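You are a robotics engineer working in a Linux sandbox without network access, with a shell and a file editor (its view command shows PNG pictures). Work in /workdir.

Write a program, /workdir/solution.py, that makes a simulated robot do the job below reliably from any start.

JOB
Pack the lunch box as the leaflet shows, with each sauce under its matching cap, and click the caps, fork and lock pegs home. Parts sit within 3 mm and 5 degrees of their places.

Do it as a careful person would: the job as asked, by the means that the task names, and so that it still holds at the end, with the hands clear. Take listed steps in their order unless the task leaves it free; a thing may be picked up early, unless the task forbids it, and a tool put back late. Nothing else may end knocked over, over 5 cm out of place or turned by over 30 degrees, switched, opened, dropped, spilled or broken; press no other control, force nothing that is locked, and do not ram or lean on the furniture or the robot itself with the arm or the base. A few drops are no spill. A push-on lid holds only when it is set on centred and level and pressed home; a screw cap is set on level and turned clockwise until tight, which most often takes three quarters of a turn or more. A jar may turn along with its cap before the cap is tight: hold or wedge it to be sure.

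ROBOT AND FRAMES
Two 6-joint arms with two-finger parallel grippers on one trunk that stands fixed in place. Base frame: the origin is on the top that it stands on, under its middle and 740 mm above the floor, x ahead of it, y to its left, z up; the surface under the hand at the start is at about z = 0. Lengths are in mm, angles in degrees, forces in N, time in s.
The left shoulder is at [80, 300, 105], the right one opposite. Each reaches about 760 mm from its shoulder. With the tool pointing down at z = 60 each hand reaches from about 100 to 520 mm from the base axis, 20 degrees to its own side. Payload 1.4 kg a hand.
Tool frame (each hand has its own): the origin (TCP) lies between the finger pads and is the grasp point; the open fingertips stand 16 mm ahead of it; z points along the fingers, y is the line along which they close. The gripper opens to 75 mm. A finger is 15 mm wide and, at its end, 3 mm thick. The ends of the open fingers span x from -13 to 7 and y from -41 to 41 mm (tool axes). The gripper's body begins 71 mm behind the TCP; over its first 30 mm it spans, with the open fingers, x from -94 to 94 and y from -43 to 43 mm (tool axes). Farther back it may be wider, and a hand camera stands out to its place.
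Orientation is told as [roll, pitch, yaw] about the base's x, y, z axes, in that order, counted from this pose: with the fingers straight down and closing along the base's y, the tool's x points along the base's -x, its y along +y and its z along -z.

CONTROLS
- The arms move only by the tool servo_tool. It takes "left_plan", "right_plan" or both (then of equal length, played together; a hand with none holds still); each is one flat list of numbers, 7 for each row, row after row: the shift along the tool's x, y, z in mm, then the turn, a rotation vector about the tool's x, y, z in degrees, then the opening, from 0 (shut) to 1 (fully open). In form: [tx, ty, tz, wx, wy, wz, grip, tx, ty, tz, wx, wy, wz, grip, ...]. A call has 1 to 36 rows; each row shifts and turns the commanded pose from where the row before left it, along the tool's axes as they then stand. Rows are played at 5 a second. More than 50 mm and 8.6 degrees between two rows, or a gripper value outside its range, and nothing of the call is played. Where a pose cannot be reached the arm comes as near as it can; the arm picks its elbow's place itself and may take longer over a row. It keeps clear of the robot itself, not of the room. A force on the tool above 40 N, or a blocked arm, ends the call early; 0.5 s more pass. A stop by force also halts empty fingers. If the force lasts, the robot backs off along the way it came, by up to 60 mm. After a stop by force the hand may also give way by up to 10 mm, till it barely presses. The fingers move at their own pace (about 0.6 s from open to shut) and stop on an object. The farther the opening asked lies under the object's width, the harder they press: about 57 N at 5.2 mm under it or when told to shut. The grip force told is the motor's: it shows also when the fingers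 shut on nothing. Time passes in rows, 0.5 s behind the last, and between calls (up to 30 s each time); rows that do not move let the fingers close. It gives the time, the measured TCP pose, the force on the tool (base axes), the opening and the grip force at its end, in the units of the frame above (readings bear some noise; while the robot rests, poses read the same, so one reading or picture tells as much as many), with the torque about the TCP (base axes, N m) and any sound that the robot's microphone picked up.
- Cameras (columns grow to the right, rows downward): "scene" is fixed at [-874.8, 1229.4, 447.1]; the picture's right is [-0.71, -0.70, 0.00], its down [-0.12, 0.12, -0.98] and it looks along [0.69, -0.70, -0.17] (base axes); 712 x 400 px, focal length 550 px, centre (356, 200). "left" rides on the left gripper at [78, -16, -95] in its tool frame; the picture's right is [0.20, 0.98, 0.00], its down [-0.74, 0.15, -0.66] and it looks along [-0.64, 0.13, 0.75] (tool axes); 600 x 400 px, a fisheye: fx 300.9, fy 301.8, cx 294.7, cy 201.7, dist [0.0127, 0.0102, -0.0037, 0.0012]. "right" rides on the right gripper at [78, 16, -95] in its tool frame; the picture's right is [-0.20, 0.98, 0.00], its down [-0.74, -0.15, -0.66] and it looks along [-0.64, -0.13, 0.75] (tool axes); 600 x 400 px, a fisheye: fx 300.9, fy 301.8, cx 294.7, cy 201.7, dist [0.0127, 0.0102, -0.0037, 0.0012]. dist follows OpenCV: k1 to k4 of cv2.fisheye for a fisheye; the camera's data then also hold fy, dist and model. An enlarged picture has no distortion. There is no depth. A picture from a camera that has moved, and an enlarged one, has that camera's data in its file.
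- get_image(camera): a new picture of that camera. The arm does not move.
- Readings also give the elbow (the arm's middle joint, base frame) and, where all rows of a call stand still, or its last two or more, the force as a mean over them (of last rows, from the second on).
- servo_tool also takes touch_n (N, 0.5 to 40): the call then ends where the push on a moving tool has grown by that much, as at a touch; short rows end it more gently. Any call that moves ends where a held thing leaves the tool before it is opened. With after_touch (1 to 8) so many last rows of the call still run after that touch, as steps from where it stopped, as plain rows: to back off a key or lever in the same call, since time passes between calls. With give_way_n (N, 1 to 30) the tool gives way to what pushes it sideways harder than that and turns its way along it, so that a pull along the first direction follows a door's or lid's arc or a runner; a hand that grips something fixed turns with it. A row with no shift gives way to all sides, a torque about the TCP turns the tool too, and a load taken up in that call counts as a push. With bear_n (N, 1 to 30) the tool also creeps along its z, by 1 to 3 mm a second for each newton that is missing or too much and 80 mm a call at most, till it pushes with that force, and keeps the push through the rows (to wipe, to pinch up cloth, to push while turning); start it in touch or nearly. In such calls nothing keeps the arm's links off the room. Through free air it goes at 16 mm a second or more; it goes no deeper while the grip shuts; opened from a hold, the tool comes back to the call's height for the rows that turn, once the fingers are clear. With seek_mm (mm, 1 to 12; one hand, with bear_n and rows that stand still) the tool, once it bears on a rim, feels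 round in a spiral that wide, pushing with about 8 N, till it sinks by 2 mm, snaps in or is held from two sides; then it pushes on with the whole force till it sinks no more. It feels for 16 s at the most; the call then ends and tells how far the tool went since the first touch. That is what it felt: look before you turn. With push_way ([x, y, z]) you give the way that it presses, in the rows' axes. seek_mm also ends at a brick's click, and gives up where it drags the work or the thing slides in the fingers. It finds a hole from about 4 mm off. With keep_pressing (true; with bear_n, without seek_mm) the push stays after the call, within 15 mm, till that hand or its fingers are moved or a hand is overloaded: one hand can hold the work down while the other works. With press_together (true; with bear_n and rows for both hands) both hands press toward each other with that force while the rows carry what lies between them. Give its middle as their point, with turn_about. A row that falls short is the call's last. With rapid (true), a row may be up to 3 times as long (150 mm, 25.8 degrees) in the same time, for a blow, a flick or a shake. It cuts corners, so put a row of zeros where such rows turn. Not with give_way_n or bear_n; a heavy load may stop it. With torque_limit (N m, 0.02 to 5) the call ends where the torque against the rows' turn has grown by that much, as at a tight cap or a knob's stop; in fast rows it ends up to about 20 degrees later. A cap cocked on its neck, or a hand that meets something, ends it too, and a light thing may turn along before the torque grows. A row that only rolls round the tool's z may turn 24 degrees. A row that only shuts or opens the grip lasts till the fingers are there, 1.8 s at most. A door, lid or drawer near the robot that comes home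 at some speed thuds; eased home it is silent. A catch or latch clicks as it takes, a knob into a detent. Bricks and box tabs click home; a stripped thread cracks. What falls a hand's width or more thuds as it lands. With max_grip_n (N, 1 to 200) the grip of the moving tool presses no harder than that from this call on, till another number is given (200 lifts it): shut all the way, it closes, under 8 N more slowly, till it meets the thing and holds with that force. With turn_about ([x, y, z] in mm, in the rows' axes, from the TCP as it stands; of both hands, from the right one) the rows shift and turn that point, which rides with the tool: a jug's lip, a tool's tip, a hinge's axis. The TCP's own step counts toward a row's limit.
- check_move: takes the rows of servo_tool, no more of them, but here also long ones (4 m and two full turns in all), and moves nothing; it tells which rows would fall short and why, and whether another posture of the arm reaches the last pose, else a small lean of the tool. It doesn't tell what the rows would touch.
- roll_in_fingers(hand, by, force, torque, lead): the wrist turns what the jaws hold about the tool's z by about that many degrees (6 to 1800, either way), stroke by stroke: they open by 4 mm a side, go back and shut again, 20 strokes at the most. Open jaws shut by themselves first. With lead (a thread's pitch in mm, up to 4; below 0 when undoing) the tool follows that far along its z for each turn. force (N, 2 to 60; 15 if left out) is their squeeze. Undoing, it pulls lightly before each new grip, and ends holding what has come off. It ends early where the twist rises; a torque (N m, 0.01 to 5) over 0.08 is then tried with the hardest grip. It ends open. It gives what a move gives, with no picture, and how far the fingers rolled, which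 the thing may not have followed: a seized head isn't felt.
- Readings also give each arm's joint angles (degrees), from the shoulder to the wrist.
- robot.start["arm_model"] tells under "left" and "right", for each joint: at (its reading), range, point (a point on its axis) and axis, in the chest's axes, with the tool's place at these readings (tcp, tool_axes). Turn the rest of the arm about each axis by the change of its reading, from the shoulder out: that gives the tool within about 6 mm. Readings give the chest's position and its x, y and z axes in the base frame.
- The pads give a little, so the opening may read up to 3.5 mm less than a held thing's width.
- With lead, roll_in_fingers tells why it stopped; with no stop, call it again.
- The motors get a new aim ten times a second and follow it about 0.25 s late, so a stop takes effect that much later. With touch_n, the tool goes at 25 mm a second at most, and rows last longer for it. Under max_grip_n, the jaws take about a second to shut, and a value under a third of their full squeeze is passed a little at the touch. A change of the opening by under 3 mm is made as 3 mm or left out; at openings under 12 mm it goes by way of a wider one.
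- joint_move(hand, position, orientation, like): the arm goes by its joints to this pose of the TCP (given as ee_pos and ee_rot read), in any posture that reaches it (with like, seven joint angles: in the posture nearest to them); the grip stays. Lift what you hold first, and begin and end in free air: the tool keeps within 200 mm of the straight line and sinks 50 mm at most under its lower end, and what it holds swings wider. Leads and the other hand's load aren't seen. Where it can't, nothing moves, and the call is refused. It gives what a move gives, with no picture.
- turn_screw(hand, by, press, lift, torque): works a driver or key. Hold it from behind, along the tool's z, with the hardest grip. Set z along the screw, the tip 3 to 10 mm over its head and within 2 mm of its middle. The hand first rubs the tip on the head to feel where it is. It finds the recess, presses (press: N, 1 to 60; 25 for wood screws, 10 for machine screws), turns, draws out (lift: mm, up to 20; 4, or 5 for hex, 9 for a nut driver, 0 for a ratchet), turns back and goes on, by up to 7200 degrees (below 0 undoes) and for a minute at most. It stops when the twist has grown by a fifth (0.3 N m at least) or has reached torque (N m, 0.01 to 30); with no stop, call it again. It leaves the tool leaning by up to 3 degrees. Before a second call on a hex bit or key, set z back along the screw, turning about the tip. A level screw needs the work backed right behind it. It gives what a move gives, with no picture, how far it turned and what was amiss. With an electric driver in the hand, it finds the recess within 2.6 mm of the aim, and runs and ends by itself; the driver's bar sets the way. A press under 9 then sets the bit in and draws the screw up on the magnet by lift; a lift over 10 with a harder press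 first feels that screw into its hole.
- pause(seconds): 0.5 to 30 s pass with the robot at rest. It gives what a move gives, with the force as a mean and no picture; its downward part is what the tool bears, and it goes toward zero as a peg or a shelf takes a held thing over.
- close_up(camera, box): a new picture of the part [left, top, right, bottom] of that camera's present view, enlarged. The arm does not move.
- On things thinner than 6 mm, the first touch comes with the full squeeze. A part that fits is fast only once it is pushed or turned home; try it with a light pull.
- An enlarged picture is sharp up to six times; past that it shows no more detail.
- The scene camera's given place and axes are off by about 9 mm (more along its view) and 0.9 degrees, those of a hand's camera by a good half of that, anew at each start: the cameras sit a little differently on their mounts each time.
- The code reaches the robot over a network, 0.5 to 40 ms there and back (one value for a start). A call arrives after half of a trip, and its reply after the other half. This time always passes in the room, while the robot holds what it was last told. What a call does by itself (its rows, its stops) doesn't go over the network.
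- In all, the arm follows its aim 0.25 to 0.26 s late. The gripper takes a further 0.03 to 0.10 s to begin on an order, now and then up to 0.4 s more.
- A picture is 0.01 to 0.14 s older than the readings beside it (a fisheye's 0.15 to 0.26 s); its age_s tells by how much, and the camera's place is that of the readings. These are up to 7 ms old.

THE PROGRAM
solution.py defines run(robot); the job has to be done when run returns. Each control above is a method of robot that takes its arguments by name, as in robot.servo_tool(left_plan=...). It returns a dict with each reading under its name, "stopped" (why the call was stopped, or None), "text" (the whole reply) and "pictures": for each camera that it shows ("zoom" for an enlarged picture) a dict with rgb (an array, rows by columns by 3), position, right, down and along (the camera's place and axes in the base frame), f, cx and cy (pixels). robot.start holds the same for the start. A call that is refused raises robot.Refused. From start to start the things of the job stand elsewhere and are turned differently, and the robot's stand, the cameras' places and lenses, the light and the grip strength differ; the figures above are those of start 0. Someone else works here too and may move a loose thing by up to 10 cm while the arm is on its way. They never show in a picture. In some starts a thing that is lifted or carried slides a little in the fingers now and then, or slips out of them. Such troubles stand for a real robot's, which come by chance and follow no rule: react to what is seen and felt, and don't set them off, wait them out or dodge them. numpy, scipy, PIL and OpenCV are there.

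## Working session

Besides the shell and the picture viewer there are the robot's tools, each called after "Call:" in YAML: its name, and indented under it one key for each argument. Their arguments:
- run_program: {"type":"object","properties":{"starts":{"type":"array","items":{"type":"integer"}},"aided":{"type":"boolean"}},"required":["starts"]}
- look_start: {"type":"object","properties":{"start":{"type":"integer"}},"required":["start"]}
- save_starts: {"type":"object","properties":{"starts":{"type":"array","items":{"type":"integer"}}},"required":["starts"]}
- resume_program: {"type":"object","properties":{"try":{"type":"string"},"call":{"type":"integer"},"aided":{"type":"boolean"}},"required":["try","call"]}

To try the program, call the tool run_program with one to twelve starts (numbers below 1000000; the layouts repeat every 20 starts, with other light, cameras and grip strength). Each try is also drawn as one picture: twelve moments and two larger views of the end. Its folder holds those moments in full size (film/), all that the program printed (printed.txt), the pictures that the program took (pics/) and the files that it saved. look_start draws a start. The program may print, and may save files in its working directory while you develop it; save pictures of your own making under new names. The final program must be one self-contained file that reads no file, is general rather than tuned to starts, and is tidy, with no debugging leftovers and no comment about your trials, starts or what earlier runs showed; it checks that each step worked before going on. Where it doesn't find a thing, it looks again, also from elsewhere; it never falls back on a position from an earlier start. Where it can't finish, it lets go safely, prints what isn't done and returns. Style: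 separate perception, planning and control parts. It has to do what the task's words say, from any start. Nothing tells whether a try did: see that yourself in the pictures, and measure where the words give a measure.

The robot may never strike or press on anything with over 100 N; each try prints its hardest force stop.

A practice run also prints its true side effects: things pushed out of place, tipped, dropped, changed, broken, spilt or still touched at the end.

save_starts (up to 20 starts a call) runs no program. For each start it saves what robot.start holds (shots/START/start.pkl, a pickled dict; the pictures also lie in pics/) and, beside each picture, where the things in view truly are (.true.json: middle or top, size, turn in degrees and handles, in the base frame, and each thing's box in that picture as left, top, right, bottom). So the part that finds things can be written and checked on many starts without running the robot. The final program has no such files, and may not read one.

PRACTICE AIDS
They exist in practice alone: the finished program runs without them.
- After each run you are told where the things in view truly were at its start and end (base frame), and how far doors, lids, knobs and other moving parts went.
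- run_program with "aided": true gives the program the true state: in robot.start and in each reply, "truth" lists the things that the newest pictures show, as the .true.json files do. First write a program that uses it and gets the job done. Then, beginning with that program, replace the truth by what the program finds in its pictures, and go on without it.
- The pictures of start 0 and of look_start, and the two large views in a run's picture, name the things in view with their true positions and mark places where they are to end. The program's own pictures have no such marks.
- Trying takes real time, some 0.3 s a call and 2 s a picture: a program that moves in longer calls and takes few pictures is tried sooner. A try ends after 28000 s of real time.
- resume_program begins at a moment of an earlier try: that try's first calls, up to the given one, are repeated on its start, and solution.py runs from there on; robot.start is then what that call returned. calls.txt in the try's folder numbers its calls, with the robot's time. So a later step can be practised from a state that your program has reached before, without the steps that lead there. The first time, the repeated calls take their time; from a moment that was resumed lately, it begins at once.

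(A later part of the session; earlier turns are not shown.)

```bash
cd /workdir; cat src/e_plan.py
```

```text
# ======================================================================================
# Planning: the leaflet
# ======================================================================================

PAD = pose((0, 0, 10))  # the middle of the pads' contact, in the tool's axes
LEANS = (0, 6, 12, 18, -6)  # of the tool about its closing line; above zero the camera sinks


@dataclass(eq=False)
class Grasp:
    """Ways for one hand to hold a part that is so wide between the fingers."""
    hand: Hand
    holds: np.ndarray  # poses of the tool in the part's axes
    width: float
    rises: tuple = (0,)  # how far above its seat the part may be let go; none if it must be taken anew for that
    shallow: bool = False  # whether the fingertips rest on the part

    def only(self, hold):
        return replace(self, holds=hold[None])


@dataclass(eq=False)
class Step:
    """How one part is held and where the leaflet puts it."""
    kind: Kind
    hand: str
    grip: tuple  # where the pads take it, in its own axes
    width: float
    squeeze: float
    onto: Kind
    seat: np.ndarray  # its final pose, in the axes of what it goes onto
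    guide: float  # how far above its seat it first comes between guides
    push: float = 0.0  # the force that clicks it home
    proud: float = 3.5  # how far above its seat it may come to rest before it is let go or pushed
    shut: float = 0.0  # the opening asked to hold it; a soft thing is squeezed no further
    tilts: tuple = (0,)  # turns about its length at which it may be set down
    part: Thing = None
    host: Thing = None
    grasp: Grasp = None  # how it was last taken
    spot: np.ndarray = None  # where it is to be put down for another grasp, if anywhere
    goal: np.ndarray = None  # the pose, like seat, that it is brought to
    misses: int = 0
    clicked: bool = False

    @property
    def pushed_in_fingers(self):
        return 0 < 2 * self.push < self.squeeze

    def tool(self, rise):
        """The tool's pose at which the held part is so far above its goal."""
        return lifted(self.host.pose @ self.goal @ inverse(self.part.local), rise)

    def offset(self):
        """How the part is shifted and turned from its goal, in the host's axes."""
        there = inverse(self.host.pose) @ self.part.pose
        return np.r_[there[:3, 3] - self.goal[:3, 3], turn_of(there[:3, :3] @ self.goal[:3, :3].T)]

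    def nearest_seat(self):
        """The seat, with the part the same way round as it is now."""
        there = inverse(self.host.pose) @ self.part.pose
        return max(self.seat @ spins(self.kind), key=lambda seat: np.trace(inverse(seat) @ there))

    def error(self):
        """How far the part is beside and above its seat, and how far it is turned or tilted."""
        miss = six_of(inverse(self.host.pose @ self.nearest_seat()) @ self.part.pose)
        return np.linalg.norm(miss[:2]), miss[2], np.linalg.norm(miss[3:6 if self.kind.period else 5])

    def over_seat(self):
        """Whether a push from above is all that the part may still need."""
        beside, above, turned = self.error()
        return beside < 3 and above < max(self.proud, self.guide - 10) + 2 and turned < 15


def leaflet_steps(ring_colours):
    """The leaflet's steps in order, for a box whose three rings are marked with these colours."""
    steps = [Step(ICE_PACK, "left", (0, 0, 12), 30, 25, BOX, flat_pose(0, 42, 4), 6, tilts=(0, 4, 7)),
             Step(WRAP, "left", (0, 0, 16), 36, 5, BOX, flat_pose(0, 42, 20), 2, shut=31.3, tilts=(0, 4, 7)),
             Step(LONG_DIVIDER, "left", (0, 0, 45), 12, 30, BOX, flat_pose(0, 5, 4), 62, proud=42),
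             Step(SHORT_DIVIDER, "left", (0, 0, 45), 12, 30, BOX, flat_pose(53, -34.5, 4, 90), 62, proud=42)]
    steps += [Step(POTS[colour], "left", (0, 0, 33), 36, 18, BOX, flat_pose(*ring, 4), 10)
              for colour, ring in zip(ring_colours, POT_RINGS)]
    steps += [Step(CAPS[colour], "right", (0, 0, 8.5), 41, 15, POTS[colour], flat_pose(0, 0, 36), 8, 15, 4.5)
              for colour in ring_colours]
    steps += [Step(SHAKER, "left", (0, 0, 41), 21, 15, BOX, flat_pose(75, -36, 4), 12),
              Step(LID, "right", (0, 4, 20), 14, 50, BOX, LID_SEAT, 7),
              Step(FORK, "right", (-7.7, 0, 11), 12, 30, CLOSED_BOX, flat_pose(7.7, -42, 75.3), 4, 15, 4.5)]
    return steps + [Step(PEG, "left", (0, 0, 24.5), 18, 50, CLOSED_BOX, flat_pose(0, y, 56), 14.8, 15, 12.5) for y in (88, -88)]


def spins(kind):
    """The turns about its upright axis that leave a thing of this kind the same."""
    return np.array([flat_pose(0, 0, 0, yaw) for yaw in np.arange(0, 360, kind.period or 15)])


def holds_at(grip, yaws, leans):
    """Tool poses that take a thing at the point grip, in the thing's axes."""
    return np.array([pose(grip, turn((0, 0, yaw)) @ turn((0, -lean, 0))) @ DOWN @ inverse(PAD)
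                     for lean in leans for yaw in yaws])


def usual_grasp(step, hand):
    return Grasp(hand, holds_at(step.grip, (0, 180) if step.kind.period == 360 else (0,), LEANS), step.width)


def awkward_grasp(step, hand):
    """Holds for a part that has fallen."""
    if step.kind in DIVIDERS:  # by the ends of the handle, which stands out from the plate
        leans = np.array([-90, -60, -55, -50, -45, -40, 40, 45, 50, 55, 60, 90])
        out = np.sign(leans) * (1.8 + 6 * np.abs(np.sin(np.radians(leans))) + 4.7 * np.cos(np.radians(leans)))
        holds = [holds_at((0, -y, 43), (90,), (lean,))[0] for lean, y in zip(leans, out)]
        return Grasp(hand, np.array(holds), 29.5, (0, 18, 24, 30, 36), shallow=True)
    if step.kind.period:
        return Grasp(hand, holds_at(step.grip, (0, 180), (-35, -20, 28, 40)), step.width, ())
    leans = [sign * lean for sign in BOTH for lean in (20, 30, 40, 45, 50, 60, 75, 90, 110, 130, 135, 140, 160, 180)]
    middle = step.kind.shape.mark[1] if step.kind is PEG else step.kind.shape.height / 2
    heights = middle + (step.grip[2] - middle) * np.clip(1.6 * np.cos(np.radians(leans)), -1, 1)
    return Grasp(hand, np.array([holds_at((0, 0, z), (0,), (lean,))[0] for lean, z in zip(leans, heights)]), step.width, ())


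# ======================================================================================
# Planning: taking and placing
# ======================================================================================

MAST = (Shape([lathe([(65, 0), (65, 600)])]), np.eye(4))
TABLE = (Shape([block(-900, 900, -900, 900, -200, 0)]), np.eye(4))
FRONT_EDGE = 470  # the leaflet stands beyond this x
UNFIT, BEST = -9.0, 1.44  # the range of merits


def body_margin(hand, tools):
    """How far the fingers and the camera stay from the robot's mast, the arm's own foot and the other arm's side."""
    points = np.c_[(0, 0, 10, 1), (-80, 0, -50, 1), camera_mount(hand.side)[:, 3]]
    tip, heel, camera = np.moveaxis((inverse(hand.root) @ tools @ points)[..., :3, :], -1, 0)
    foot = shoulder(hand.side)
    gaps = [(tip[..., :2], 106), (heel[..., :2], 92), (camera[..., :2], 48), (tip[..., :2] - foot[:2], 140), (camera - foot, 95)]
    across = [hand.side * point[..., 1] + 205 for point in (tip, heel, camera)]
    return np.min([np.linalg.norm(gap, axis=-1) - least for gap, least in gaps] + across, axis=0)


def reach_margin(hand, tools):
    """By about how many degrees the joints stay inside their ranges, and the arm off the robot, at each tool pose."""
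    angles = hand.angles_for(tools)
    margins = np.minimum(angles - JOINT_RANGE[:, 0], JOINT_RANGE[:, 1] - angles)
    margins[..., 2] = np.minimum(margins[..., 2], angles[..., 2] - 25)
    return np.minimum(np.nan_to_num(margins.min(-1), nan=-90), 0.5 * body_margin(hand, tools))


def clearance(points, frames, obstacles, enough=6.0):
    """How far the points stay from the obstacles, (shape, pose) each, for each pose that carries them."""
    poses, span = frames.reshape(-1, 4, 4), np.linalg.norm(points, axis=1).max()
    least = np.full(len(poses), enough)
    for shape, frame in obstacles:
        close = np.nonzero(outside(shape, frame, poses[:, :2, 3]) < span + enough)[0]
        for some in np.array_split(close, len(close) // 500 + 1):
            relative = inverse(frame) @ poses[some]
            cloud = points @ np.swapaxes(relative[:, :3, :3], 1, 2) + relative[:, None, :3, 3]
            owner, point = np.nonzero(cloud[..., 2] < shape.height + enough)
            cloud = cloud[owner, point]
            for solid in shape.bulk:
                near = ((cloud > solid.corners.min(0) - enough) & (cloud < solid.corners.max(0) + enough)).all(-1)
                np.minimum.at(least, some[owner[near]], solid.distance(cloud[near]))
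    return least.reshape(frames.shape[:-2])


def headroom(obstacles, place=None):
    """A height at which things pass over the obstacles, or over those near a place."""
    return 14 + max([50] + [extent(shape.corners, frame)[1] for shape, frame in obstacles
                            if place is None or outside(shape, frame, place[:2]) < 90])


def rate(hand, tools, lift, room):
    """Rates tool poses by reach, there and lifted, and by the room for the hand; below zero they will not do."""
    margin = np.minimum(reach_margin(hand, tools), reach_margin(hand, lifted(tools, lift)))
    by_reach, by_room = np.minimum((margin - 2) / 10, 1.2), np.minimum((room + 1) / 5, 1.2)
    front = (tools[..., 0, :] @ np.c_[(-94, 0, -53, 1), (100, 0, -104, 1), (-85, 0, -166, 1)]).max(-1)
    return np.minimum(by_reach, by_room) + 0.1 * (by_reach + by_room) - 0.005 * (front - FRONT_EDGE).clip(0)


def weaker(one, other):
    """The merit of two things that both have to work."""
    return np.minimum(one, other) + 0.075 * (np.maximum(one, other) - BEST)


def rate_picks(world, part, frame, grasp):
    """For each hold on a part at this pose: the best spin of the part to take it at, and the merit of that."""
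    obstacles, variants = world.obstacles(part) + [TABLE], spins(part.kind)
    tools = frame @ variants @ grasp.holds[:, None]
    room = clearance(hand_points(grasp.width + 12), tools, obstacles)
    merits = rate(grasp.hand, tools, max(headroom(obstacles, frame[:3, 3]) - frame[2, 3], 45), room)
    merits -= 3 * (tools[..., 2, 2] + 0.55).clip(0) + 0.5 * np.abs(tools[..., 2, 1])
    for hand, failed in part.failures:
        alike = (np.linalg.norm((tools - failed)[..., :3, 3], axis=-1) < 25) & (np.einsum("...ij,ij", tools[..., :3, :3], failed[:3, :3]) > 2.8)
        merits -= 0.3 * (alike & (hand is grasp.hand))
    return variants[merits.argmax(1)], merits.max(1)


def goals_for(step, grasp):
    """The poses in the host's axes that the part may be brought to, how far above them it is let go, and what that costs."""
    half = np.abs(step.kind.shape.corners[:, 1]).max() * (step.kind is not WRAP)
    options = [(step.seat @ pose((0, 0, half * np.sin(np.radians(tilt))), turn((tilt, 0, 0))) @ spin, rise, 0.01 * (tilt + rise))
               for tilt in step.tilts for spin in spins(step.kind) for rise in grasp.rises]
    goals, rises, costs = (np.array(column) for column in zip(*options))
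    return goals, np.array([lifted(goal, rise) for goal, rise in zip(goals, rises)]), costs


def rate_places(world, step, grasp):
    """For each hold: the best goal for the part, how far above that it is let go, and the merit."""
    goals, releases, costs = goals_for(step, grasp)
    obstacles, seat = world.obstacles(step.part), (step.host.pose @ step.seat)[:3, 3]
    tools = step.host.pose @ releases @ grasp.holds[:, None]
    room = clearance(hand_points(grasp.width + 5), tools, obstacles)
    merits = rate(grasp.hand, tools, headroom(obstacles, seat) - seat[2] - min(grasp.rises), room) - costs
    best = merits.argmax(1)
    return goals[best], (releases - goals)[best, 2, 3], merits.max(1)


def free_spots(world, part):
    """Poses at which the part can rest clear of everything, one array for each way of resting."""
    kind, obstacles = part.kind, world.obstacles(part) + [MAST]
    places = np.mgrid[150:411:26, -416:417:26].reshape(2, -1).T
    places = level(places, world.floor(places))
    pitches = (0,) if kind.period else (0, 90) if kind.hollow or tilt_of(part.pose) > 20 else (0,)
    for pitch in pitches:
        rest = resting(kind.shape, turn((84, 0, 0) if kind in DIVIDERS else (0, pitch, 0)))
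        low, high = carry(rest, kind.shape.corners).min(0) - 6, carry(rest, kind.shape.corners).max(0) + 6
        plot = np.mgrid[low[0]:high[0] + 1:(high - low)[0] // 10 * 1j + 1j, low[1]:high[1] + 1:(high - low)[1] // 10 * 1j + 1j]
        plot = np.concatenate([level(plot.reshape(2, -1).T, z) for z in (7, 60)])
        yaws = range(0, 360, 15) if kind.period or pitch else (0,)
        frames = np.array([flat_pose(*place, yaw) for place in places for yaw in yaws])
        frames = frames[clearance(plot, frames, obstacles) >= 6]
        if len(frames):
            yield frames[np.random.default_rng(0).permutation(len(frames))[:900]] @ rest


def rate_spots(world, part, spots, grasp):
    """The merit of each hold at each of these poses of the part, which differ only in place and yaw."""
    relative = spins(part.kind) @ grasp.holds[:, None]
    points, tools = hand_points(grasp.width + 12), spots[0] @ relative
    above_floor = extent(points, tools)[0] - extent(part.kind.shape.corners, spots[0])[0]
    hold, spin = np.nonzero((np.abs(tools[..., 2, 1]) < 0.1) & (above_floor > 0) & (tools[..., 2, 2] < -0.55))
    tools = spots[:, None] @ relative[hold, spin]
    spot, way = np.nonzero(rate(grasp.hand, tools, 70, 6) > 0.3)
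    room = np.minimum(clearance(points, tools[spot, way], world.obstacles(part)), above_floor[hold, spin][way])
    merits = np.full((len(spots), len(grasp.holds)), UNFIT)
    np.maximum.at(merits, (spot, hold[way]), rate(grasp.hand, tools[spot, way], 70, room))
    return merits


def plan_pick(world, step):
    """How to take the part, and the pose at which to put it down for another grasp first (or None)."""
    part = step.part
    grasps = [usual_grasp(step, world.hands[step.hand])]
    for widened in (False, True):
        if widened:
            grasps = [make(step, hand) for make in (usual_grasp, awkward_grasp) for hand in world.hands.values()]
        ways = [grasp.only(hold) for grasp in grasps for hold in grasp.holds]
        turned, picks = map(np.concatenate, zip(*[rate_picks(world, part, part.pose, grasp) for grasp in grasps]))
        onward = np.concatenate([rate_places(world, step, grasp)[2] if grasp.rises else np.full(len(grasp.holds), UNFIT)
                                 for grasp in grasps])
        merits = weaker(picks, onward) - 0.15 * np.abs([way.holds[0, 2, 0] for way in ways])
        options = [(merits.max(), merits.argmax(), None)]
        if merits.max() > 0.3:
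            break
    else:
        options += plan_regrasps(world, part, grasps, picks, onward)
    merit, best, spot = max(options, key=lambda option: option[0])
    if merit < -0.7:
        raise Stuck(f"the {part.name} lies where the fingers cannot take it")
    way = ways[best]
    if spot is not None:
        spot = spot @ rate_picks(world, part, spot, way)[0][0] @ inverse(turned[best])
    return way.only(turned[best] @ way.holds[0]), spot


def plan_regrasps(world, part, grasps, picks, onward):
    """The best (merit, hold, first spot) for putting the part down once, twice and so on, on its way to its seat."""
    groups, options = list(free_spots(world, part)), []
    if groups:
        spots = np.concatenate(groups)
        there = np.block([[rate_spots(world, part, group, grasp) for grasp in grasps] for group in groups])
        for count in range(1, 5):
            via = weaker(there, weaker(there, onward).max(1)[:, None])
            onward = via.max(0)
            best = weaker(picks, onward).argmax()
            options.append((weaker(picks, onward)[best] - 0.12 * count, best, spots[via[:, best].argmax()]))
    return options


def plan_put_down(world, part, grasp):
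    """Any pose at which the held part can be left, or None."""
    rated = [(rate_spots(world, part, spots, grasp)[:, 0], spots) for spots in free_spots(world, part)]
    options = [(merits.max(), spots[merits.argmax()]) for merits, spots in rated if merits.max() > 0]
    if options:
        spot = max(options, key=lambda option: option[0])[1]
        return spot @ rate_picks(world, part, spot, grasp)[0][0]
    return None


def plan_tamp(world, step, hand):
    """The tool's pose, in the part's axes, at which the shut fingertips touch the middle of its top."""
    holds = holds_at((*step.grip[:2], step.kind.shape.height + 6), range(0, 360, 15), LEANS)
    tools = step.part.pose @ holds
    turns = np.abs([wrap(yaw_of(tool) - yaw_of(hand.tool.pose)) for tool in tools])
    merits = rate(hand, tools, 45, clearance(hand_points(0), tools, world.obstacles(step.part)))
    return holds[(merits - 0.5 * np.abs(holds[:, 2, 0]) - 0.001 * turns).argmax()]


# ======================================================================================
# Planning: where the box stands, and the arms' ways
# ======================================================================================


def box_is_clear(world, box, frames, gap=12.0):
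    """Whether the box keeps clear of everything around it at each of these poses."""
    corners = rounded(-95, 95, -75, 75, 10)
    rim = level(np.r_[np.linspace(corners, np.roll(corners, 1, 0), 8).reshape(-1, 2), rounded(-15, 15, -99, 99, 0)], 8)
    around = [(thing.shape, thing.pose) for thing in world.others(box) if thing.parent is None] + [MAST]
    cloud = rim @ np.swapaxes(frames[:, :2, :3], 1, 2) + frames[:, None, :2, 3]
    inside = [outside(box.shape, np.eye(4), (np.linalg.inv(frames) @ there[:, 3])[:, :2]) == 0 for _, there in around]
    return np.all([outside(shape, there, cloud).min(1) > gap for shape, there in around], axis=0) & ~np.any(inside, axis=0)


def rate_box_poses(world, steps, todo, frames):
    """For each pose of the box, the merit of the hardest of the steps to do."""
    placed, worst, total = {BOX: np.eye(4), CLOSED_BOX: np.eye(4)}, np.full(len(frames), np.inf), 0
    obstacles = [(BOX.shape, np.eye(4))]
    for step in steps:
        host = placed[step.onto]
        if step in todo:
            grasp = (awkward_grasp if lies_flat(step) else usual_grasp)(step, world.hands[step.hand])
            picks = rate_picks(world, step.part, step.part.pose, grasp)[1]
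            if not step.part.found or step.part.handled:
                picks[:] = BEST
            _, releases, costs = goals_for(step, grasp)
            tools = host @ releases @ grasp.holds[:, None]
            room = clearance(hand_points(grasp.width + 5), tools, obstacles)
            hold, goal = np.nonzero(room >= min(room.max() - 2, 3))
            lift = headroom(obstacles) - (host @ step.seat)[2, 3]
            merits = rate(grasp.hand, frames[:, None] @ tools[hold, goal], lift, room[hold, goal]) - costs[goal]
            merits = np.minimum(merits, picks[hold]).max(1)
            worst, total = np.minimum(worst, merits), total + merits
        placed[step.kind] = host @ step.seat
        obstacles.append((step.kind.shape, host @ step.seat))
    return worst + 0.3 * total / len(todo)


def lies_flat(step):
    """Whether the step's part is a divider that can only be taken by the ends of its handle."""
    return step.kind in DIVIDERS and step.part.found and tilt_of(step.part.pose) > 45


def plan_box_pose(world, box, steps, todo):
    """Where the box should stand for both arms to reach into it."""
    if rate_box_poses(world, steps, todo, box.pose[None])[0] > 0.9:
        return box.pose
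    frames = np.array([flat_pose(x, y, 0, yaw) for x in range(190, 291, 20) for y in range(-80, 121, 20)
                       for yaw in range(0, 360, 15)])
    frames = frames[box_is_clear(world, box, frames, 18)]
    if not len(frames):
        return box.pose
    turns = np.abs([wrap(yaw_of(frame) - yaw_of(box.pose)) for frame in frames])
    return frames[(rate_box_poses(world, steps, todo, frames) - 0.0003 * turns).argmax()]


def slide(start, goal):
    """Poses on the table from start to goal, close together."""
    turned = wrap(yaw_of(goal) - yaw_of(start))
    count = int(max(np.linalg.norm(goal[:2, 3] - start[:2, 3]) / 10, abs(turned) / 4)) + 1
    return [flat_pose(*(start[:2, 3] + share * (goal[:2, 3] - start[:2, 3])), 0, yaw_of(start) + share * turned)
            for share in np.linspace(0, 1, count + 1)[1:]]


def plan_box_path(world, box, goal):
    """A way for the box to its goal; it is turned at a place where there is room for that."""
    start, best = box.pose, None
    spots = [goal[:2, 3], start[:2, 3]] + [(x, y) for x in (210, 250, 290, 330) for y in range(-120, 121, 20)]
    for spot in spots:
        before, after = flat_pose(*spot, 0, yaw_of(start)), flat_pose(*spot, 0, yaw_of(goal))
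        path = np.array(slide(start, before) + slide(before, after) + slide(after, goal))
        cost = len(path) + 30 * (~box_is_clear(world, box, path)).sum() + 0.05 * max(spot[0] - 250, 0)
        if best is None or cost < best[0]:
            best = cost, path
    return best[1]


def plan_drag(world, hands, box, path):
    """The hand, its hold on the box's wall or ear, its opening, and the part of the path that it can go."""
    grips = [((x, s * 73.5, 57), 0) for x in (-55, -35, 35, 60) for s in BOTH]
    grips += [((s * 93.5, y, 57), 90) for y in (-25, 35) for s in BOTH]
    grips, opening = ([((0, s * 91, 61), 90) for s in BOTH], 46) if box.kind is CLOSED_BOX else (grips, 24)
    chosen = np.concatenate([holds_at(grip, (yaw, yaw + 180), (0, 12)) for grip, yaw in grips])
    room = clearance(hand_points(opening - 4), box.pose @ chosen, world.obstacles())
    options = []
    for hand in hands:
        tools = np.r_[box.pose[None], path][:, None] @ chosen
        margin = np.minimum(reach_margin(hand, tools), reach_margin(hand, lifted(tools, 40)))
        fine = (margin > 6) & (hand.side * tools[..., 1, 3] > -130)
        steps = np.cumprod(fine, axis=0).sum(0) - 1
        options += [(count + 0.1 * min(margin[:count + 1, i].min(), 20) + 0.5 * room[i], hand.name, chosen[i], opening, path[:count])
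                    for i, count in enumerate(steps) if count > 0 and room[i] > 2]
    return max(options, key=lambda option: option[0])[1:] if options else None


def plan_view(hand, target, distance=230.0, avoid=()):
    """A tool pose from which the camera has target clear of the fingers, and not from the yaws to avoid."""
    aim = camera_mount(hand.side)[:3, 3] + np.array([-0.38, 0.1 * hand.side, 0.92]) * distance
    options = [(yaw, lean) for yaw in range(-180, 180, 15) for lean in (-10, 0, 10, 20, 30, 40)]
    tools = np.array([pose(target, turn((0, 0, yaw)) @ turn((0, -lean, 0))) @ DOWN @ pose(-aim) for yaw, lean in options])
    tools[:, 2, 3] = np.maximum(tools[:, 2, 3], 125)
    yaws, leans = np.array(options).T
    reach = np.linalg.norm(tools[:, :2, 3] - shoulder(hand.side)[:2], axis=1)
    merits = np.minimum(reach_margin(hand, tools), 8) - 0.08 * np.abs(leans) - 0.2 * (170 - reach).clip(0)
    merits -= 0.02 * np.abs(np.nan_to_num(hand.angles_for(tools)[:, 5])) + 0.2 * (tools[:, 0, 3] - 400).clip(0)
    for yaw in avoid:
        merits -= 6 * (np.abs(wrap(yaws - yaw)) < 50)
    return tools[merits.argmax()], yaws[merits.argmax()]


def straight(start, goal, count):
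    change = six_of(inverse(start) @ goal)
    return np.array([start @ pose_of(share * change) for share in np.linspace(0, 1, count + 1)[1:]])


def plan_travel(hand, goal, height, points):
    """Tool poses that raise these points of the tool to height as far as the arm can, swing over and come down on goal."""
    start, first, last = hand.tool.pose, hand.joints.angles, hand.angles_for(goal)
    if np.isnan(last).any():
        raise Trouble(f"the {hand.name} arm cannot reach")
    count = int(np.abs(last - first).max() / 2) + 2
    tools = np.array([hand.tool_at(angles) for angles in np.linspace(first, last, count)])
    lowest = np.linspace(start[2, 3], goal[2, 3], count)
    for tool, low in zip(tools, lowest):
        tool[2, 3] = max(tool[2, 3] + height - extent(points, tool)[0], low)
        while tool[2, 3] > low and reach_margin(hand, tool) < 3:
            tool[2, 3] = max(tool[2, 3] - 3, low)
    return np.r_[straight(start, tools[0], 10), tools[1:], straight(tools[-1], goal, 10)]


def above(tool, distance):
    """The tool drawn back upward, square to its closing line."""
    way = (0, 0, 1) - tool[2, 1] * tool[:3, 1]
    return pose(distance * way / np.linalg.norm(way)) @ tool


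def stand_off(world, tool):
    """The tool drawn back so far that the open fingers have room to narrow on their way down."""
    distances = np.arange(30, 101, 10)
    room = clearance(hand_points(FULL_OPENING), np.array([above(tool, distance) for distance in distances]), world.obstacles())
    return above(tool, distances[np.minimum(room, 3).argmax()] + 15)
```

```bash
cd /workdir; cat src/g_job.py
```

```text
# ======================================================================================
# The job: looking for things
# ======================================================================================

NUDGED = (0.7, 0.7, 0, 0, 0, 0.4)  # doubt that the box gains when something is put into it
PUSHED = (6, 6, 0.3, 0.3, 0.3, 4)  # doubt about a resting thing that is not quite where it was
GRIPPED = (0.8, 0.4, 1, 0.5, 1.2, 0.5)  # doubt about a part in the fingers, in the tool's axes
PICKED_UP = (1.5, 0.4, 2.5, 1, 5, 1)  # the same after a fall
CARRIED = (0.3, 0.1, 0.3, 0.2, 0.5, 0.2)
SLID = (2, 0.3, 7, 0.3, 4, 0.3)
SEATED = (1, 1, 1, 1, 1, 1)  # doubt about a part that was let go in its seat
UNSEATED = (4, 4, 4, 5, 5, 4)
PROBES = [(0, 0), (0, 0), (2, 0), (-2, 0), (0, 1.5), (0, -1.5)]  # where to aim, in the tool's axes, after each miss


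class Scout:
    """Moves the hands' cameras about until things are found. One arm at a time is at work."""

    def __init__(self, robot):
        self.world = World(robot.start)
        self.arms = {name: Arm(robot, self.world, name) for name in SIDES}
        self.arm, self.box, self.just_found = self.arms["left"], self.world.add(BOX), None

    def use(self, name):
        """Gives the middle of the table to one arm; the other goes to its own side."""
        if self.arm.name != name:
            self.arm.park()
        self.arm = self.arms[name]

    def calibrate(self, arm):
        arm.park()
        for opening in (FULL_OPENING, 42, 14):
            arm.grip(opening, rest=3)
            self.world.see_fingers(arm.hand, arm.picture())

    def survey_box(self, colours):
        """Looks at the box from several sides, which also shows the arm's errors. Gives the rings' colours."""
        sightings = 0
        for count, (x, y) in enumerate([(310, 0), (300, 70), (300, -70), (380, 0), (230, 0), (310, 0), (310, 0)]):
            target = self.box.pose[:3, 3] + (0, 0, 40) if self.box.found else (x, y, 40)
            view = self.arm.view_of(target, 250, count)
            if self.observe(view, self.box, target, 220):
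                sightings += 1
                colours = colours or self.world.read_marks(self.arm.hand, view, self.box)
            if sightings >= 3 and colours:
                break
        return colours

    def survey(self, parts):
        """Looks over the arm's side of the table until its tray and the parts are found."""
        tray, hand = self.world.add(TRAY), self.arm.hand
        for thing in [tray] + parts:
            thing.local = flat_pose(320, 300 * hand.side, 0)
        for count, (x, y) in enumerate([(-45, 0), (10, -30), (-50, 40), (-70, -50), (40, 40), (0, -110), (0, 110)]):
            middle = tray.pose[:3, 3]
            view = self.arm.view_of(middle + (x, y * hand.side, 20), 260, int(count > 1))
            for thing in [tray] + parts:
                if thing.found:
                    seen = self.world.see(hand, view, thing)
                    thing.found = seen.good() or seen.in_view < 2 * thing.shape.radius
                if not thing.found:
                    on_tray = tray.found and count < 3
                    self.world.search(hand, view, thing, tray.pose[:3, 3] if on_tray else middle, 260 - 60 * on_tray, on_tray)
            if count and all(thing.found for thing in [tray] + parts):
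                break
        self.world.holders += [(part.kind.holder, part.pose) for part in parts if part.found and part.kind.holder]

    def observe(self, view, thing, middle=None, radius=135):
        """Updates a resting thing from a picture, searching for it if it has been moved."""
        if thing.found and self.world.see(self.arm.hand, view, thing, (PUSHED, pose(thing.middle))).good():
            return True
        return not thing.handled and self.world.search(self.arm.hand, view, thing, thing.middle if middle is None else middle, radius)

    def pinpoint(self, thing, fit):
        """Checks where a thing seems to lie in a first shot by two more from close by, and takes that for its pose."""
        shots = list(fit.shots)
        for count, distance in enumerate((210, 170)):
            shots.insert(0, self.world.shot(self.arm.hand, self.arm.view_of(fit.middle, distance, count + 1), thing))
        fit = self.world.locate(thing, shots, fit.middle, 25)
        if fit and len(fit.sightings) > 1 and fit.merit > 0:
            self.world.adopt(self.arm.hand, thing, fit)
            if thing.middle[2] > 8 and outside(self.box.shape, self.box.pose, thing.middle[:2]) == 0:
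                thing.attach(self.box)
        return thing.found

    def find(self, thing):
        """Looks for a lost thing where it last was, and then all around."""
        last, ruled_out = np.r_[thing.middle[:2], 25], []
        around = [np.array([x, y, 25]) for x in (210, 380) for y in range(-420, 421, 140)]
        for target in [last, last] + sorted(around, key=lambda place: np.linalg.norm(place - last)):
            if not self.arm.load and target[1] * self.arm.hand.side < -90:
                self.use("left" if target[1] > 0 else "right")
            view = self.arm.view_of(target, 250)
            if not self.observe(view, thing, target, 200) and thing is not self.box:
                self.world.see(self.arm.hand, view, self.box, (PUSHED,))
                fit = self.world.locate(thing, [self.world.shot(self.arm.hand, view, thing)], target, 160, ruled_out)
                ruled_out = [fit] if fit and not self.pinpoint(thing, fit) else []
            if thing.found:
                self.just_found = thing
                return
        raise Stuck(f"the {thing.name} was not found")


# ======================================================================================
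# The job: handling things
# ======================================================================================


class Handler(Scout):
    """Takes, puts down, puts in and presses home, by sight."""

    def approach(self, thing, hold, opening):
        """Brings the fingers to just over a hold on a thing, looking on the way."""
        arm, planned, trusted, self.just_found = self.arm, thing.pose, self.just_found is thing, None
        arm.travel(stand_off(self.world, planned @ hold))
        if not self.observe(arm.picture(), thing) and not trusted:
            thing.lose()
        if thing.found and not apart(planned, thing.pose, 15, 10):
            arm.opening = opening
            arm.glide(above(thing.pose @ hold, 24), 10, 3)
            self.observe(arm.picture(), thing)
        if not thing.found or apart(planned, thing.pose, 15, 10):
            raise Trouble(f"the {thing.name} is not where it was")
        arm.settle(above(thing.pose @ hold, 20), 1.0)
        arm.glide(above(thing.pose @ hold, 5), 8, 1)

    def reach_round(self, thing, hold, opening, shallow=False):
        """Brings the open fingers to a hold; in a shallow one their tips come to rest on the thing."""
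        self.approach(thing, hold, opening)
        if shallow:
            self.arm.settle(above(thing.pose @ hold, 4), 0.7, 3)
            self.arm.glide(above(thing.pose @ hold, -2.5), 3, 2, free=False)
        else:
            self.arm.glide(thing.pose @ hold, 4, 1)
            self.arm.settle(thing.pose @ hold, 0.8, 3)

    def drag(self, hold, opening, path):
        """Pinches the box and slides it along the path."""
        arm, box = self.arm, self.box
        self.reach_round(box, hold, opening)
        arm.grip(0, 40)
        start = box.pose
        hold = inverse(start) @ arm.pose
        try:
            arm.follow(lifted(np.r_[start[None], path] @ hold, 4), 14, 1, free=False)
            arm.glide(path[-1] @ hold, 6, 2, free=False)
            arm.glide(arm.pose, rest=1, free=False)
        finally:
            there = arm.pose @ inverse(hold)
            box.reset(None, flat_pose(*there[:2, 3], 0, yaw_of(there)), (5, 5, 0.2, 0.1, 0.1, 3))
            arm.grip(opening)
        arm.back_off()
        if not self.observe(arm.picture(), box):
            box.lose()
            self.find(box)

    def check_hold(self, step):
        if not (step.part.held and -9 < self.arm.hand.opening - step.grasp.width < 5 and self.arm.holds()):
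            step.part.lose()
            raise Trouble(f"the {step.part.name} is not in the fingers")

    def take(self, step):
        """Closes the fingers on the part."""
        part = step.part
        step.grasp, step.spot = plan_pick(self.world, step)
        self.use(step.grasp.hand.name)
        arm, hold = self.arm, step.grasp.holds[0]
        part.failures.append((arm.hand, part.pose @ hold))
        self.reach_round(part, hold, step.grasp.width + 12, step.grasp.shallow)
        miss = six_of(inverse(hold @ PAD) @ inverse(part.pose) @ arm.pose @ PAD)
        if np.linalg.norm(miss[:3]) > 4:
            part.lose()
            raise Trouble(f"the fingers did not get round the {part.name}")
        for opening in (step.width + 2, step.shut, step.shut - 3.5) if step.shut else (0,):
            if opening >= step.shut or not arm.holds():
                with suppress(Trouble):  # a soft thing that yields can pass for one that has left the fingers
                    arm.grip(opening, step.squeeze)
        miss *= (not step.grasp.shallow) * np.array((1, 0, 1, 0, 0, 0)) + (0, 0, 0, 0, 1, 0)
        part.reset(arm.hand.tool, inverse(hold @ PAD @ pose_of(miss) @ inverse(PAD)), np.zeros(6))
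        part.loosen(PICKED_UP if part.handled else GRIPPED, arm.pose @ PAD)
        part.handled, step.clicked = True, False
        self.check_hold(step)
        part.failures.pop()

    def pick(self, step):
        self.take(step)
        self.arm.glide(lifted(self.arm.pose, 25), 8, 0, free=False)
        self.check_hold(step)

    def put_down(self, step):
        """Sets the held part on its spot and lets go."""
        arm, part = self.arm, step.part
        arm.travel(lifted(step.spot @ inverse(part.local), 30))
        self.check_hold(step)
        self.world.see(arm.hand, arm.picture(), part, (SLID, arm.pose @ PAD))
        goal = step.spot @ inverse(part.local)
        arm.settle(lifted(goal, 10), 1.0, point=part.local)
        arm.glide(lifted(goal, -2 if step.shut else -5), 4, 2, free=False)
        arm.glide(arm.pose, rest=1, free=False)
        arm.grip(step.grasp.width + 12)
        part.lose()
        arm.back_off()

    def watch(self, step, repeated=False):
        """Looks at the held part and at what it goes onto."""
        self.check_hold(step)
        arm, part, before = self.arm, step.part, self.box.pose
        view = arm.picture()
        if not repeated:
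            part.loosen(CARRIED, arm.pose @ PAD)
        self.world.see(arm.hand, view, part, (SLID, arm.pose @ PAD), repeated)
        seen = self.world.see(arm.hand, view, self.box, (PUSHED,))
        if step.host is not self.box:
            seen = max(seen, self.world.see(arm.hand, view, step.host), key=Match.good)
        if not seen.good() and seen.in_view > 80 and not self.observe(view, self.box):
            self.box.lose()
        if not self.box.found or apart(before, self.box.pose, 8, 5):
            raise Trouble("the box is not where it was")

    def lower(self, step, rise):
        self.arm.sink(step.tool(rise), step.guide + 1 - rise)

    def align(self, step, rise):
        """Brings the held part to so far above its goal, by sight."""
        self.lower(step, rise)
        for _ in range(3):
            self.arm.send([], 2)
            self.watch(step, repeated=True)
            if np.linalg.norm(step.offset()[:2]) < 0.8 and np.abs(step.offset()[3:5]).max() < 1.2:
                return
            self.arm.settle(step.tool(rise), 0.6, 4, step.part.local)

    def push_home(self, step, point):
        """Presses harder and harder through a point that the tool carries, until the part clicks."""
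        arm, lowest = self.arm, self.arm.pose[2, 3] - step.proud - 5
        for share in (0.5, 0.9, 1.3, 1.6, 1.9):
            if not arm.clicks and arm.pose[2, 3] > lowest:
                arm.press(np.array([0, 0, -share * step.push]), point)

    def let_go(self, step):
        """Leaves the held part in its seat; one that can be pushed home in the fingers is pushed first."""
        arm, part = self.arm, step.part
        if step.pushed_in_fingers:
            self.push_home(step, part.local)
        arm.glide(arm.pose, rest=1, free=False)
        arm.grip(step.grasp.width + 6)
        part.reset(step.host, step.nearest_seat(), np.multiply(SEATED, (1, 1, 1, 1, 1, bool(step.kind.period))))
        self.box.loosen(NUDGED)
        arm.back_off()
        step.clicked = bool(step.push and arm.clicks)

    def place(self, step):
        arm, part = self.arm, step.part
        (step.goal,), (rise,), _ = rate_places(self.world, step, step.grasp.only(inverse(part.local)))
        beside = (inverse(step.host.pose) @ step.tool(0))[:2, :2] @ PROBES[step.misses % len(PROBES)]
        step.goal, seat = pose((*beside, 0)) @ step.goal, (step.host.pose @ step.seat)[:3, 3]
        clear = headroom(self.world.obstacles(), seat) - seat[2]
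        arm.travel(step.tool(clear))
        self.watch(step)
        arm.settle(step.tool(clear - 6), 1.0, point=part.local)
        self.align(step, step.guide + 4)
        arm.clicks, highest = 0, max(step.proud, rise + 4)
        self.lower(step, rise - 2)
        if step.offset()[2] > highest:
            self.box.loosen(NUDGED)
            self.watch(step)
        if step.offset()[2] > highest:
            step.misses += 1
            raise Trouble(f"the {part.name} does not go in")
        self.let_go(step)

    def tamp(self, step):
        """Presses on the part's top with shut fingertips."""
        arm, tips = self.arm, pose((0, 0, 16))
        hold = plan_tamp(self.world, step, arm.hand)
        self.approach(step.part, hold, 0)
        arm.clicks = 0
        arm.glide(step.part.pose @ hold, 4, 1, free=False)
        if step.push:
            self.push_home(step, tips)
        else:
            arm.sink(step.host.pose @ step.nearest_seat() @ hold)
            arm.press(np.array([0, 0, -5.0]), tips)
        step.part.reset(step.host, step.nearest_seat(), np.multiply(SEATED, (1, 1, 3, 2, 2, bool(step.kind.period))))
        self.box.loosen(NUDGED)
        arm.back_off()
        step.clicked = bool(step.push and arm.clicks)

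    def inspect(self, step):
        """Looks at a part in its seat, from other sides if need be. False if it is not seen there."""
        arm = self.arm
        arm.view_yaws.insert(0, yaw_of(arm.pose @ DOWN))
        for count in range(3):
            view = arm.view_of(step.part.middle, 190, count) if count else arm.picture()
            self.observe(view, self.box)
            if self.world.see(arm.hand, view, step.part, (UNSEATED,)).good():
                return True
        return False

    def is_home(self, step, seen=False):
        """Whether the part sits in its place; if it stands proud or has not clicked, it is pressed first."""
        for attempt in range(3):
            if not (seen and not attempt or self.inspect(step) or step.clicked):
                step.part.lose()
                return False
            beside, above, turned = step.error()
            if step.clicked or beside < 2.6 and above < 2.6 and turned < 6 and (not step.push or attempt == 2):
                return True
            if not step.over_seat() or step.shut or attempt == 2:
                return False
            if step.pushed_in_fingers:
                self.take(step)
                self.arm.clicks = 0
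                self.let_go(step)
            else:
                self.tamp(step)


# ======================================================================================
# The job: the whole
# ======================================================================================


class Packer(Handler):
    """Finds the things, brings the box within reach of both arms and works through the leaflet."""

    def __init__(self, robot):
        super().__init__(robot)
        self.steps, self.done, self.berth = [], [], None

    @property
    def todo(self):
        return [step for step in self.steps if step not in self.done]

    def prepare(self):
        colours = None
        for arm in self.arms.values():
            self.calibrate(arm)
        for name in SIDES:
            self.use(name)
            colours = self.survey_box(colours)
        if not colours:
            raise Stuck("the open box with its marked rings was not found")
        self.steps, things = leaflet_steps(colours), {BOX: self.box, CLOSED_BOX: self.box}
        for step in self.steps:
            step.part, step.host = self.world.add(step.kind), things[step.onto]
            things[step.kind] = step.part
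        for name in reversed(SIDES):
            self.use(name)
            self.survey(sorted((step.part for step in self.steps if step.hand == name), key=lambda part: -part.shape.radius))

    def bring_box(self, step):
        """Slides the box to where the steps that are left can be done, unless it stands there."""
        if self.berth is not None and not apart(self.berth, self.box.pose, 14, 7) and not lies_flat(step):
            return
        goal = plan_box_pose(self.world, self.box, self.steps, [step] if lies_flat(step) else self.todo)
        hands = [arm.hand for arm in self.arms.values() if not arm.load]
        for _ in range(7):
            if not apart(goal, self.box.pose, 14, 7):
                break
            plan = plan_drag(self.world, hands, self.box, plan_box_path(self.world, self.box, goal))
            if plan is None:
                break
            self.use(plan[0])
            self.drag(*plan[1:])
        self.berth = None if lies_flat(step) else self.box.pose

    def advance(self, step):
        """Takes the part one move nearer to its place. True once it is home."""
        part = step.part
        for thing in (self.box, part):
            if not thing.found:
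                self.find(thing)
        if not (part.held and step.grasp.shallow):
            self.bring_box(step)
        if not part.held:
            if self.just_found is part and step.over_seat():
                self.use(step.hand)
                part.attach(step.host)
                return self.is_home(step, seen=True)
            self.pick(step)
        self.use(step.grasp.hand.name)
        if step.spot is not None:
            self.put_down(step)
            return False
        self.place(step)
        return self.is_home(step)

    def carry_out(self, step):
        for _ in range(16):
            try:
                if self.advance(step):
                    self.done.append(step)
                    return
            except Trouble as trouble:
                self.arm.recover(trouble)
        raise Stuck(f"the {step.part.name} could not be put in its place")

    def close_box(self):
        """From now on the box, its lid and all that is in it are one thing."""
        self.box.kind = CLOSED_BOX
        for step in self.done:
            step.part.found = False

    def review(self):
        """Looks over the uppermost parts once more. Those that are not in their places count as not done."""
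        covered = (ICE_PACK, *POTS.values())
        for step in [step for step in self.done if step.part.found and step.kind not in covered]:
            if not self.inspect(step):
                step.part.lose()
                self.done.remove(step)

    def work(self):
        reviews = 0
        while self.todo:
            step = self.todo[0]
            self.carry_out(step)
            if step.kind is LID:
                self.close_box()
            elif (not self.todo or self.todo[0].kind is LID) and reviews < 5:
                self.review()
                reviews += 1

    def finish(self):
        """Puts down what is still held and takes the hands clear."""
        for step in self.steps:
            if step.part.held:
                with suppress(Trouble):
                    self.use(step.grasp.hand.name)
                    step.spot = plan_put_down(self.world, step.part, step.grasp.only(inverse(step.part.local)))
                    if step.spot is not None:
                        self.put_down(step)
        with suppress(Trouble):
            self.arm.park()


def run(robot):
    packer = Packer(robot)
    try:
        packer.prepare()
        packer.work()
        print("The lunch box is packed.")
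    except (Stuck, Trouble) as reason:
        print(f"Stopped: {reason}. Not done: {', '.join(step.kind.name for step in packer.todo) or 'the whole job'}.")
    packer.finish()
```

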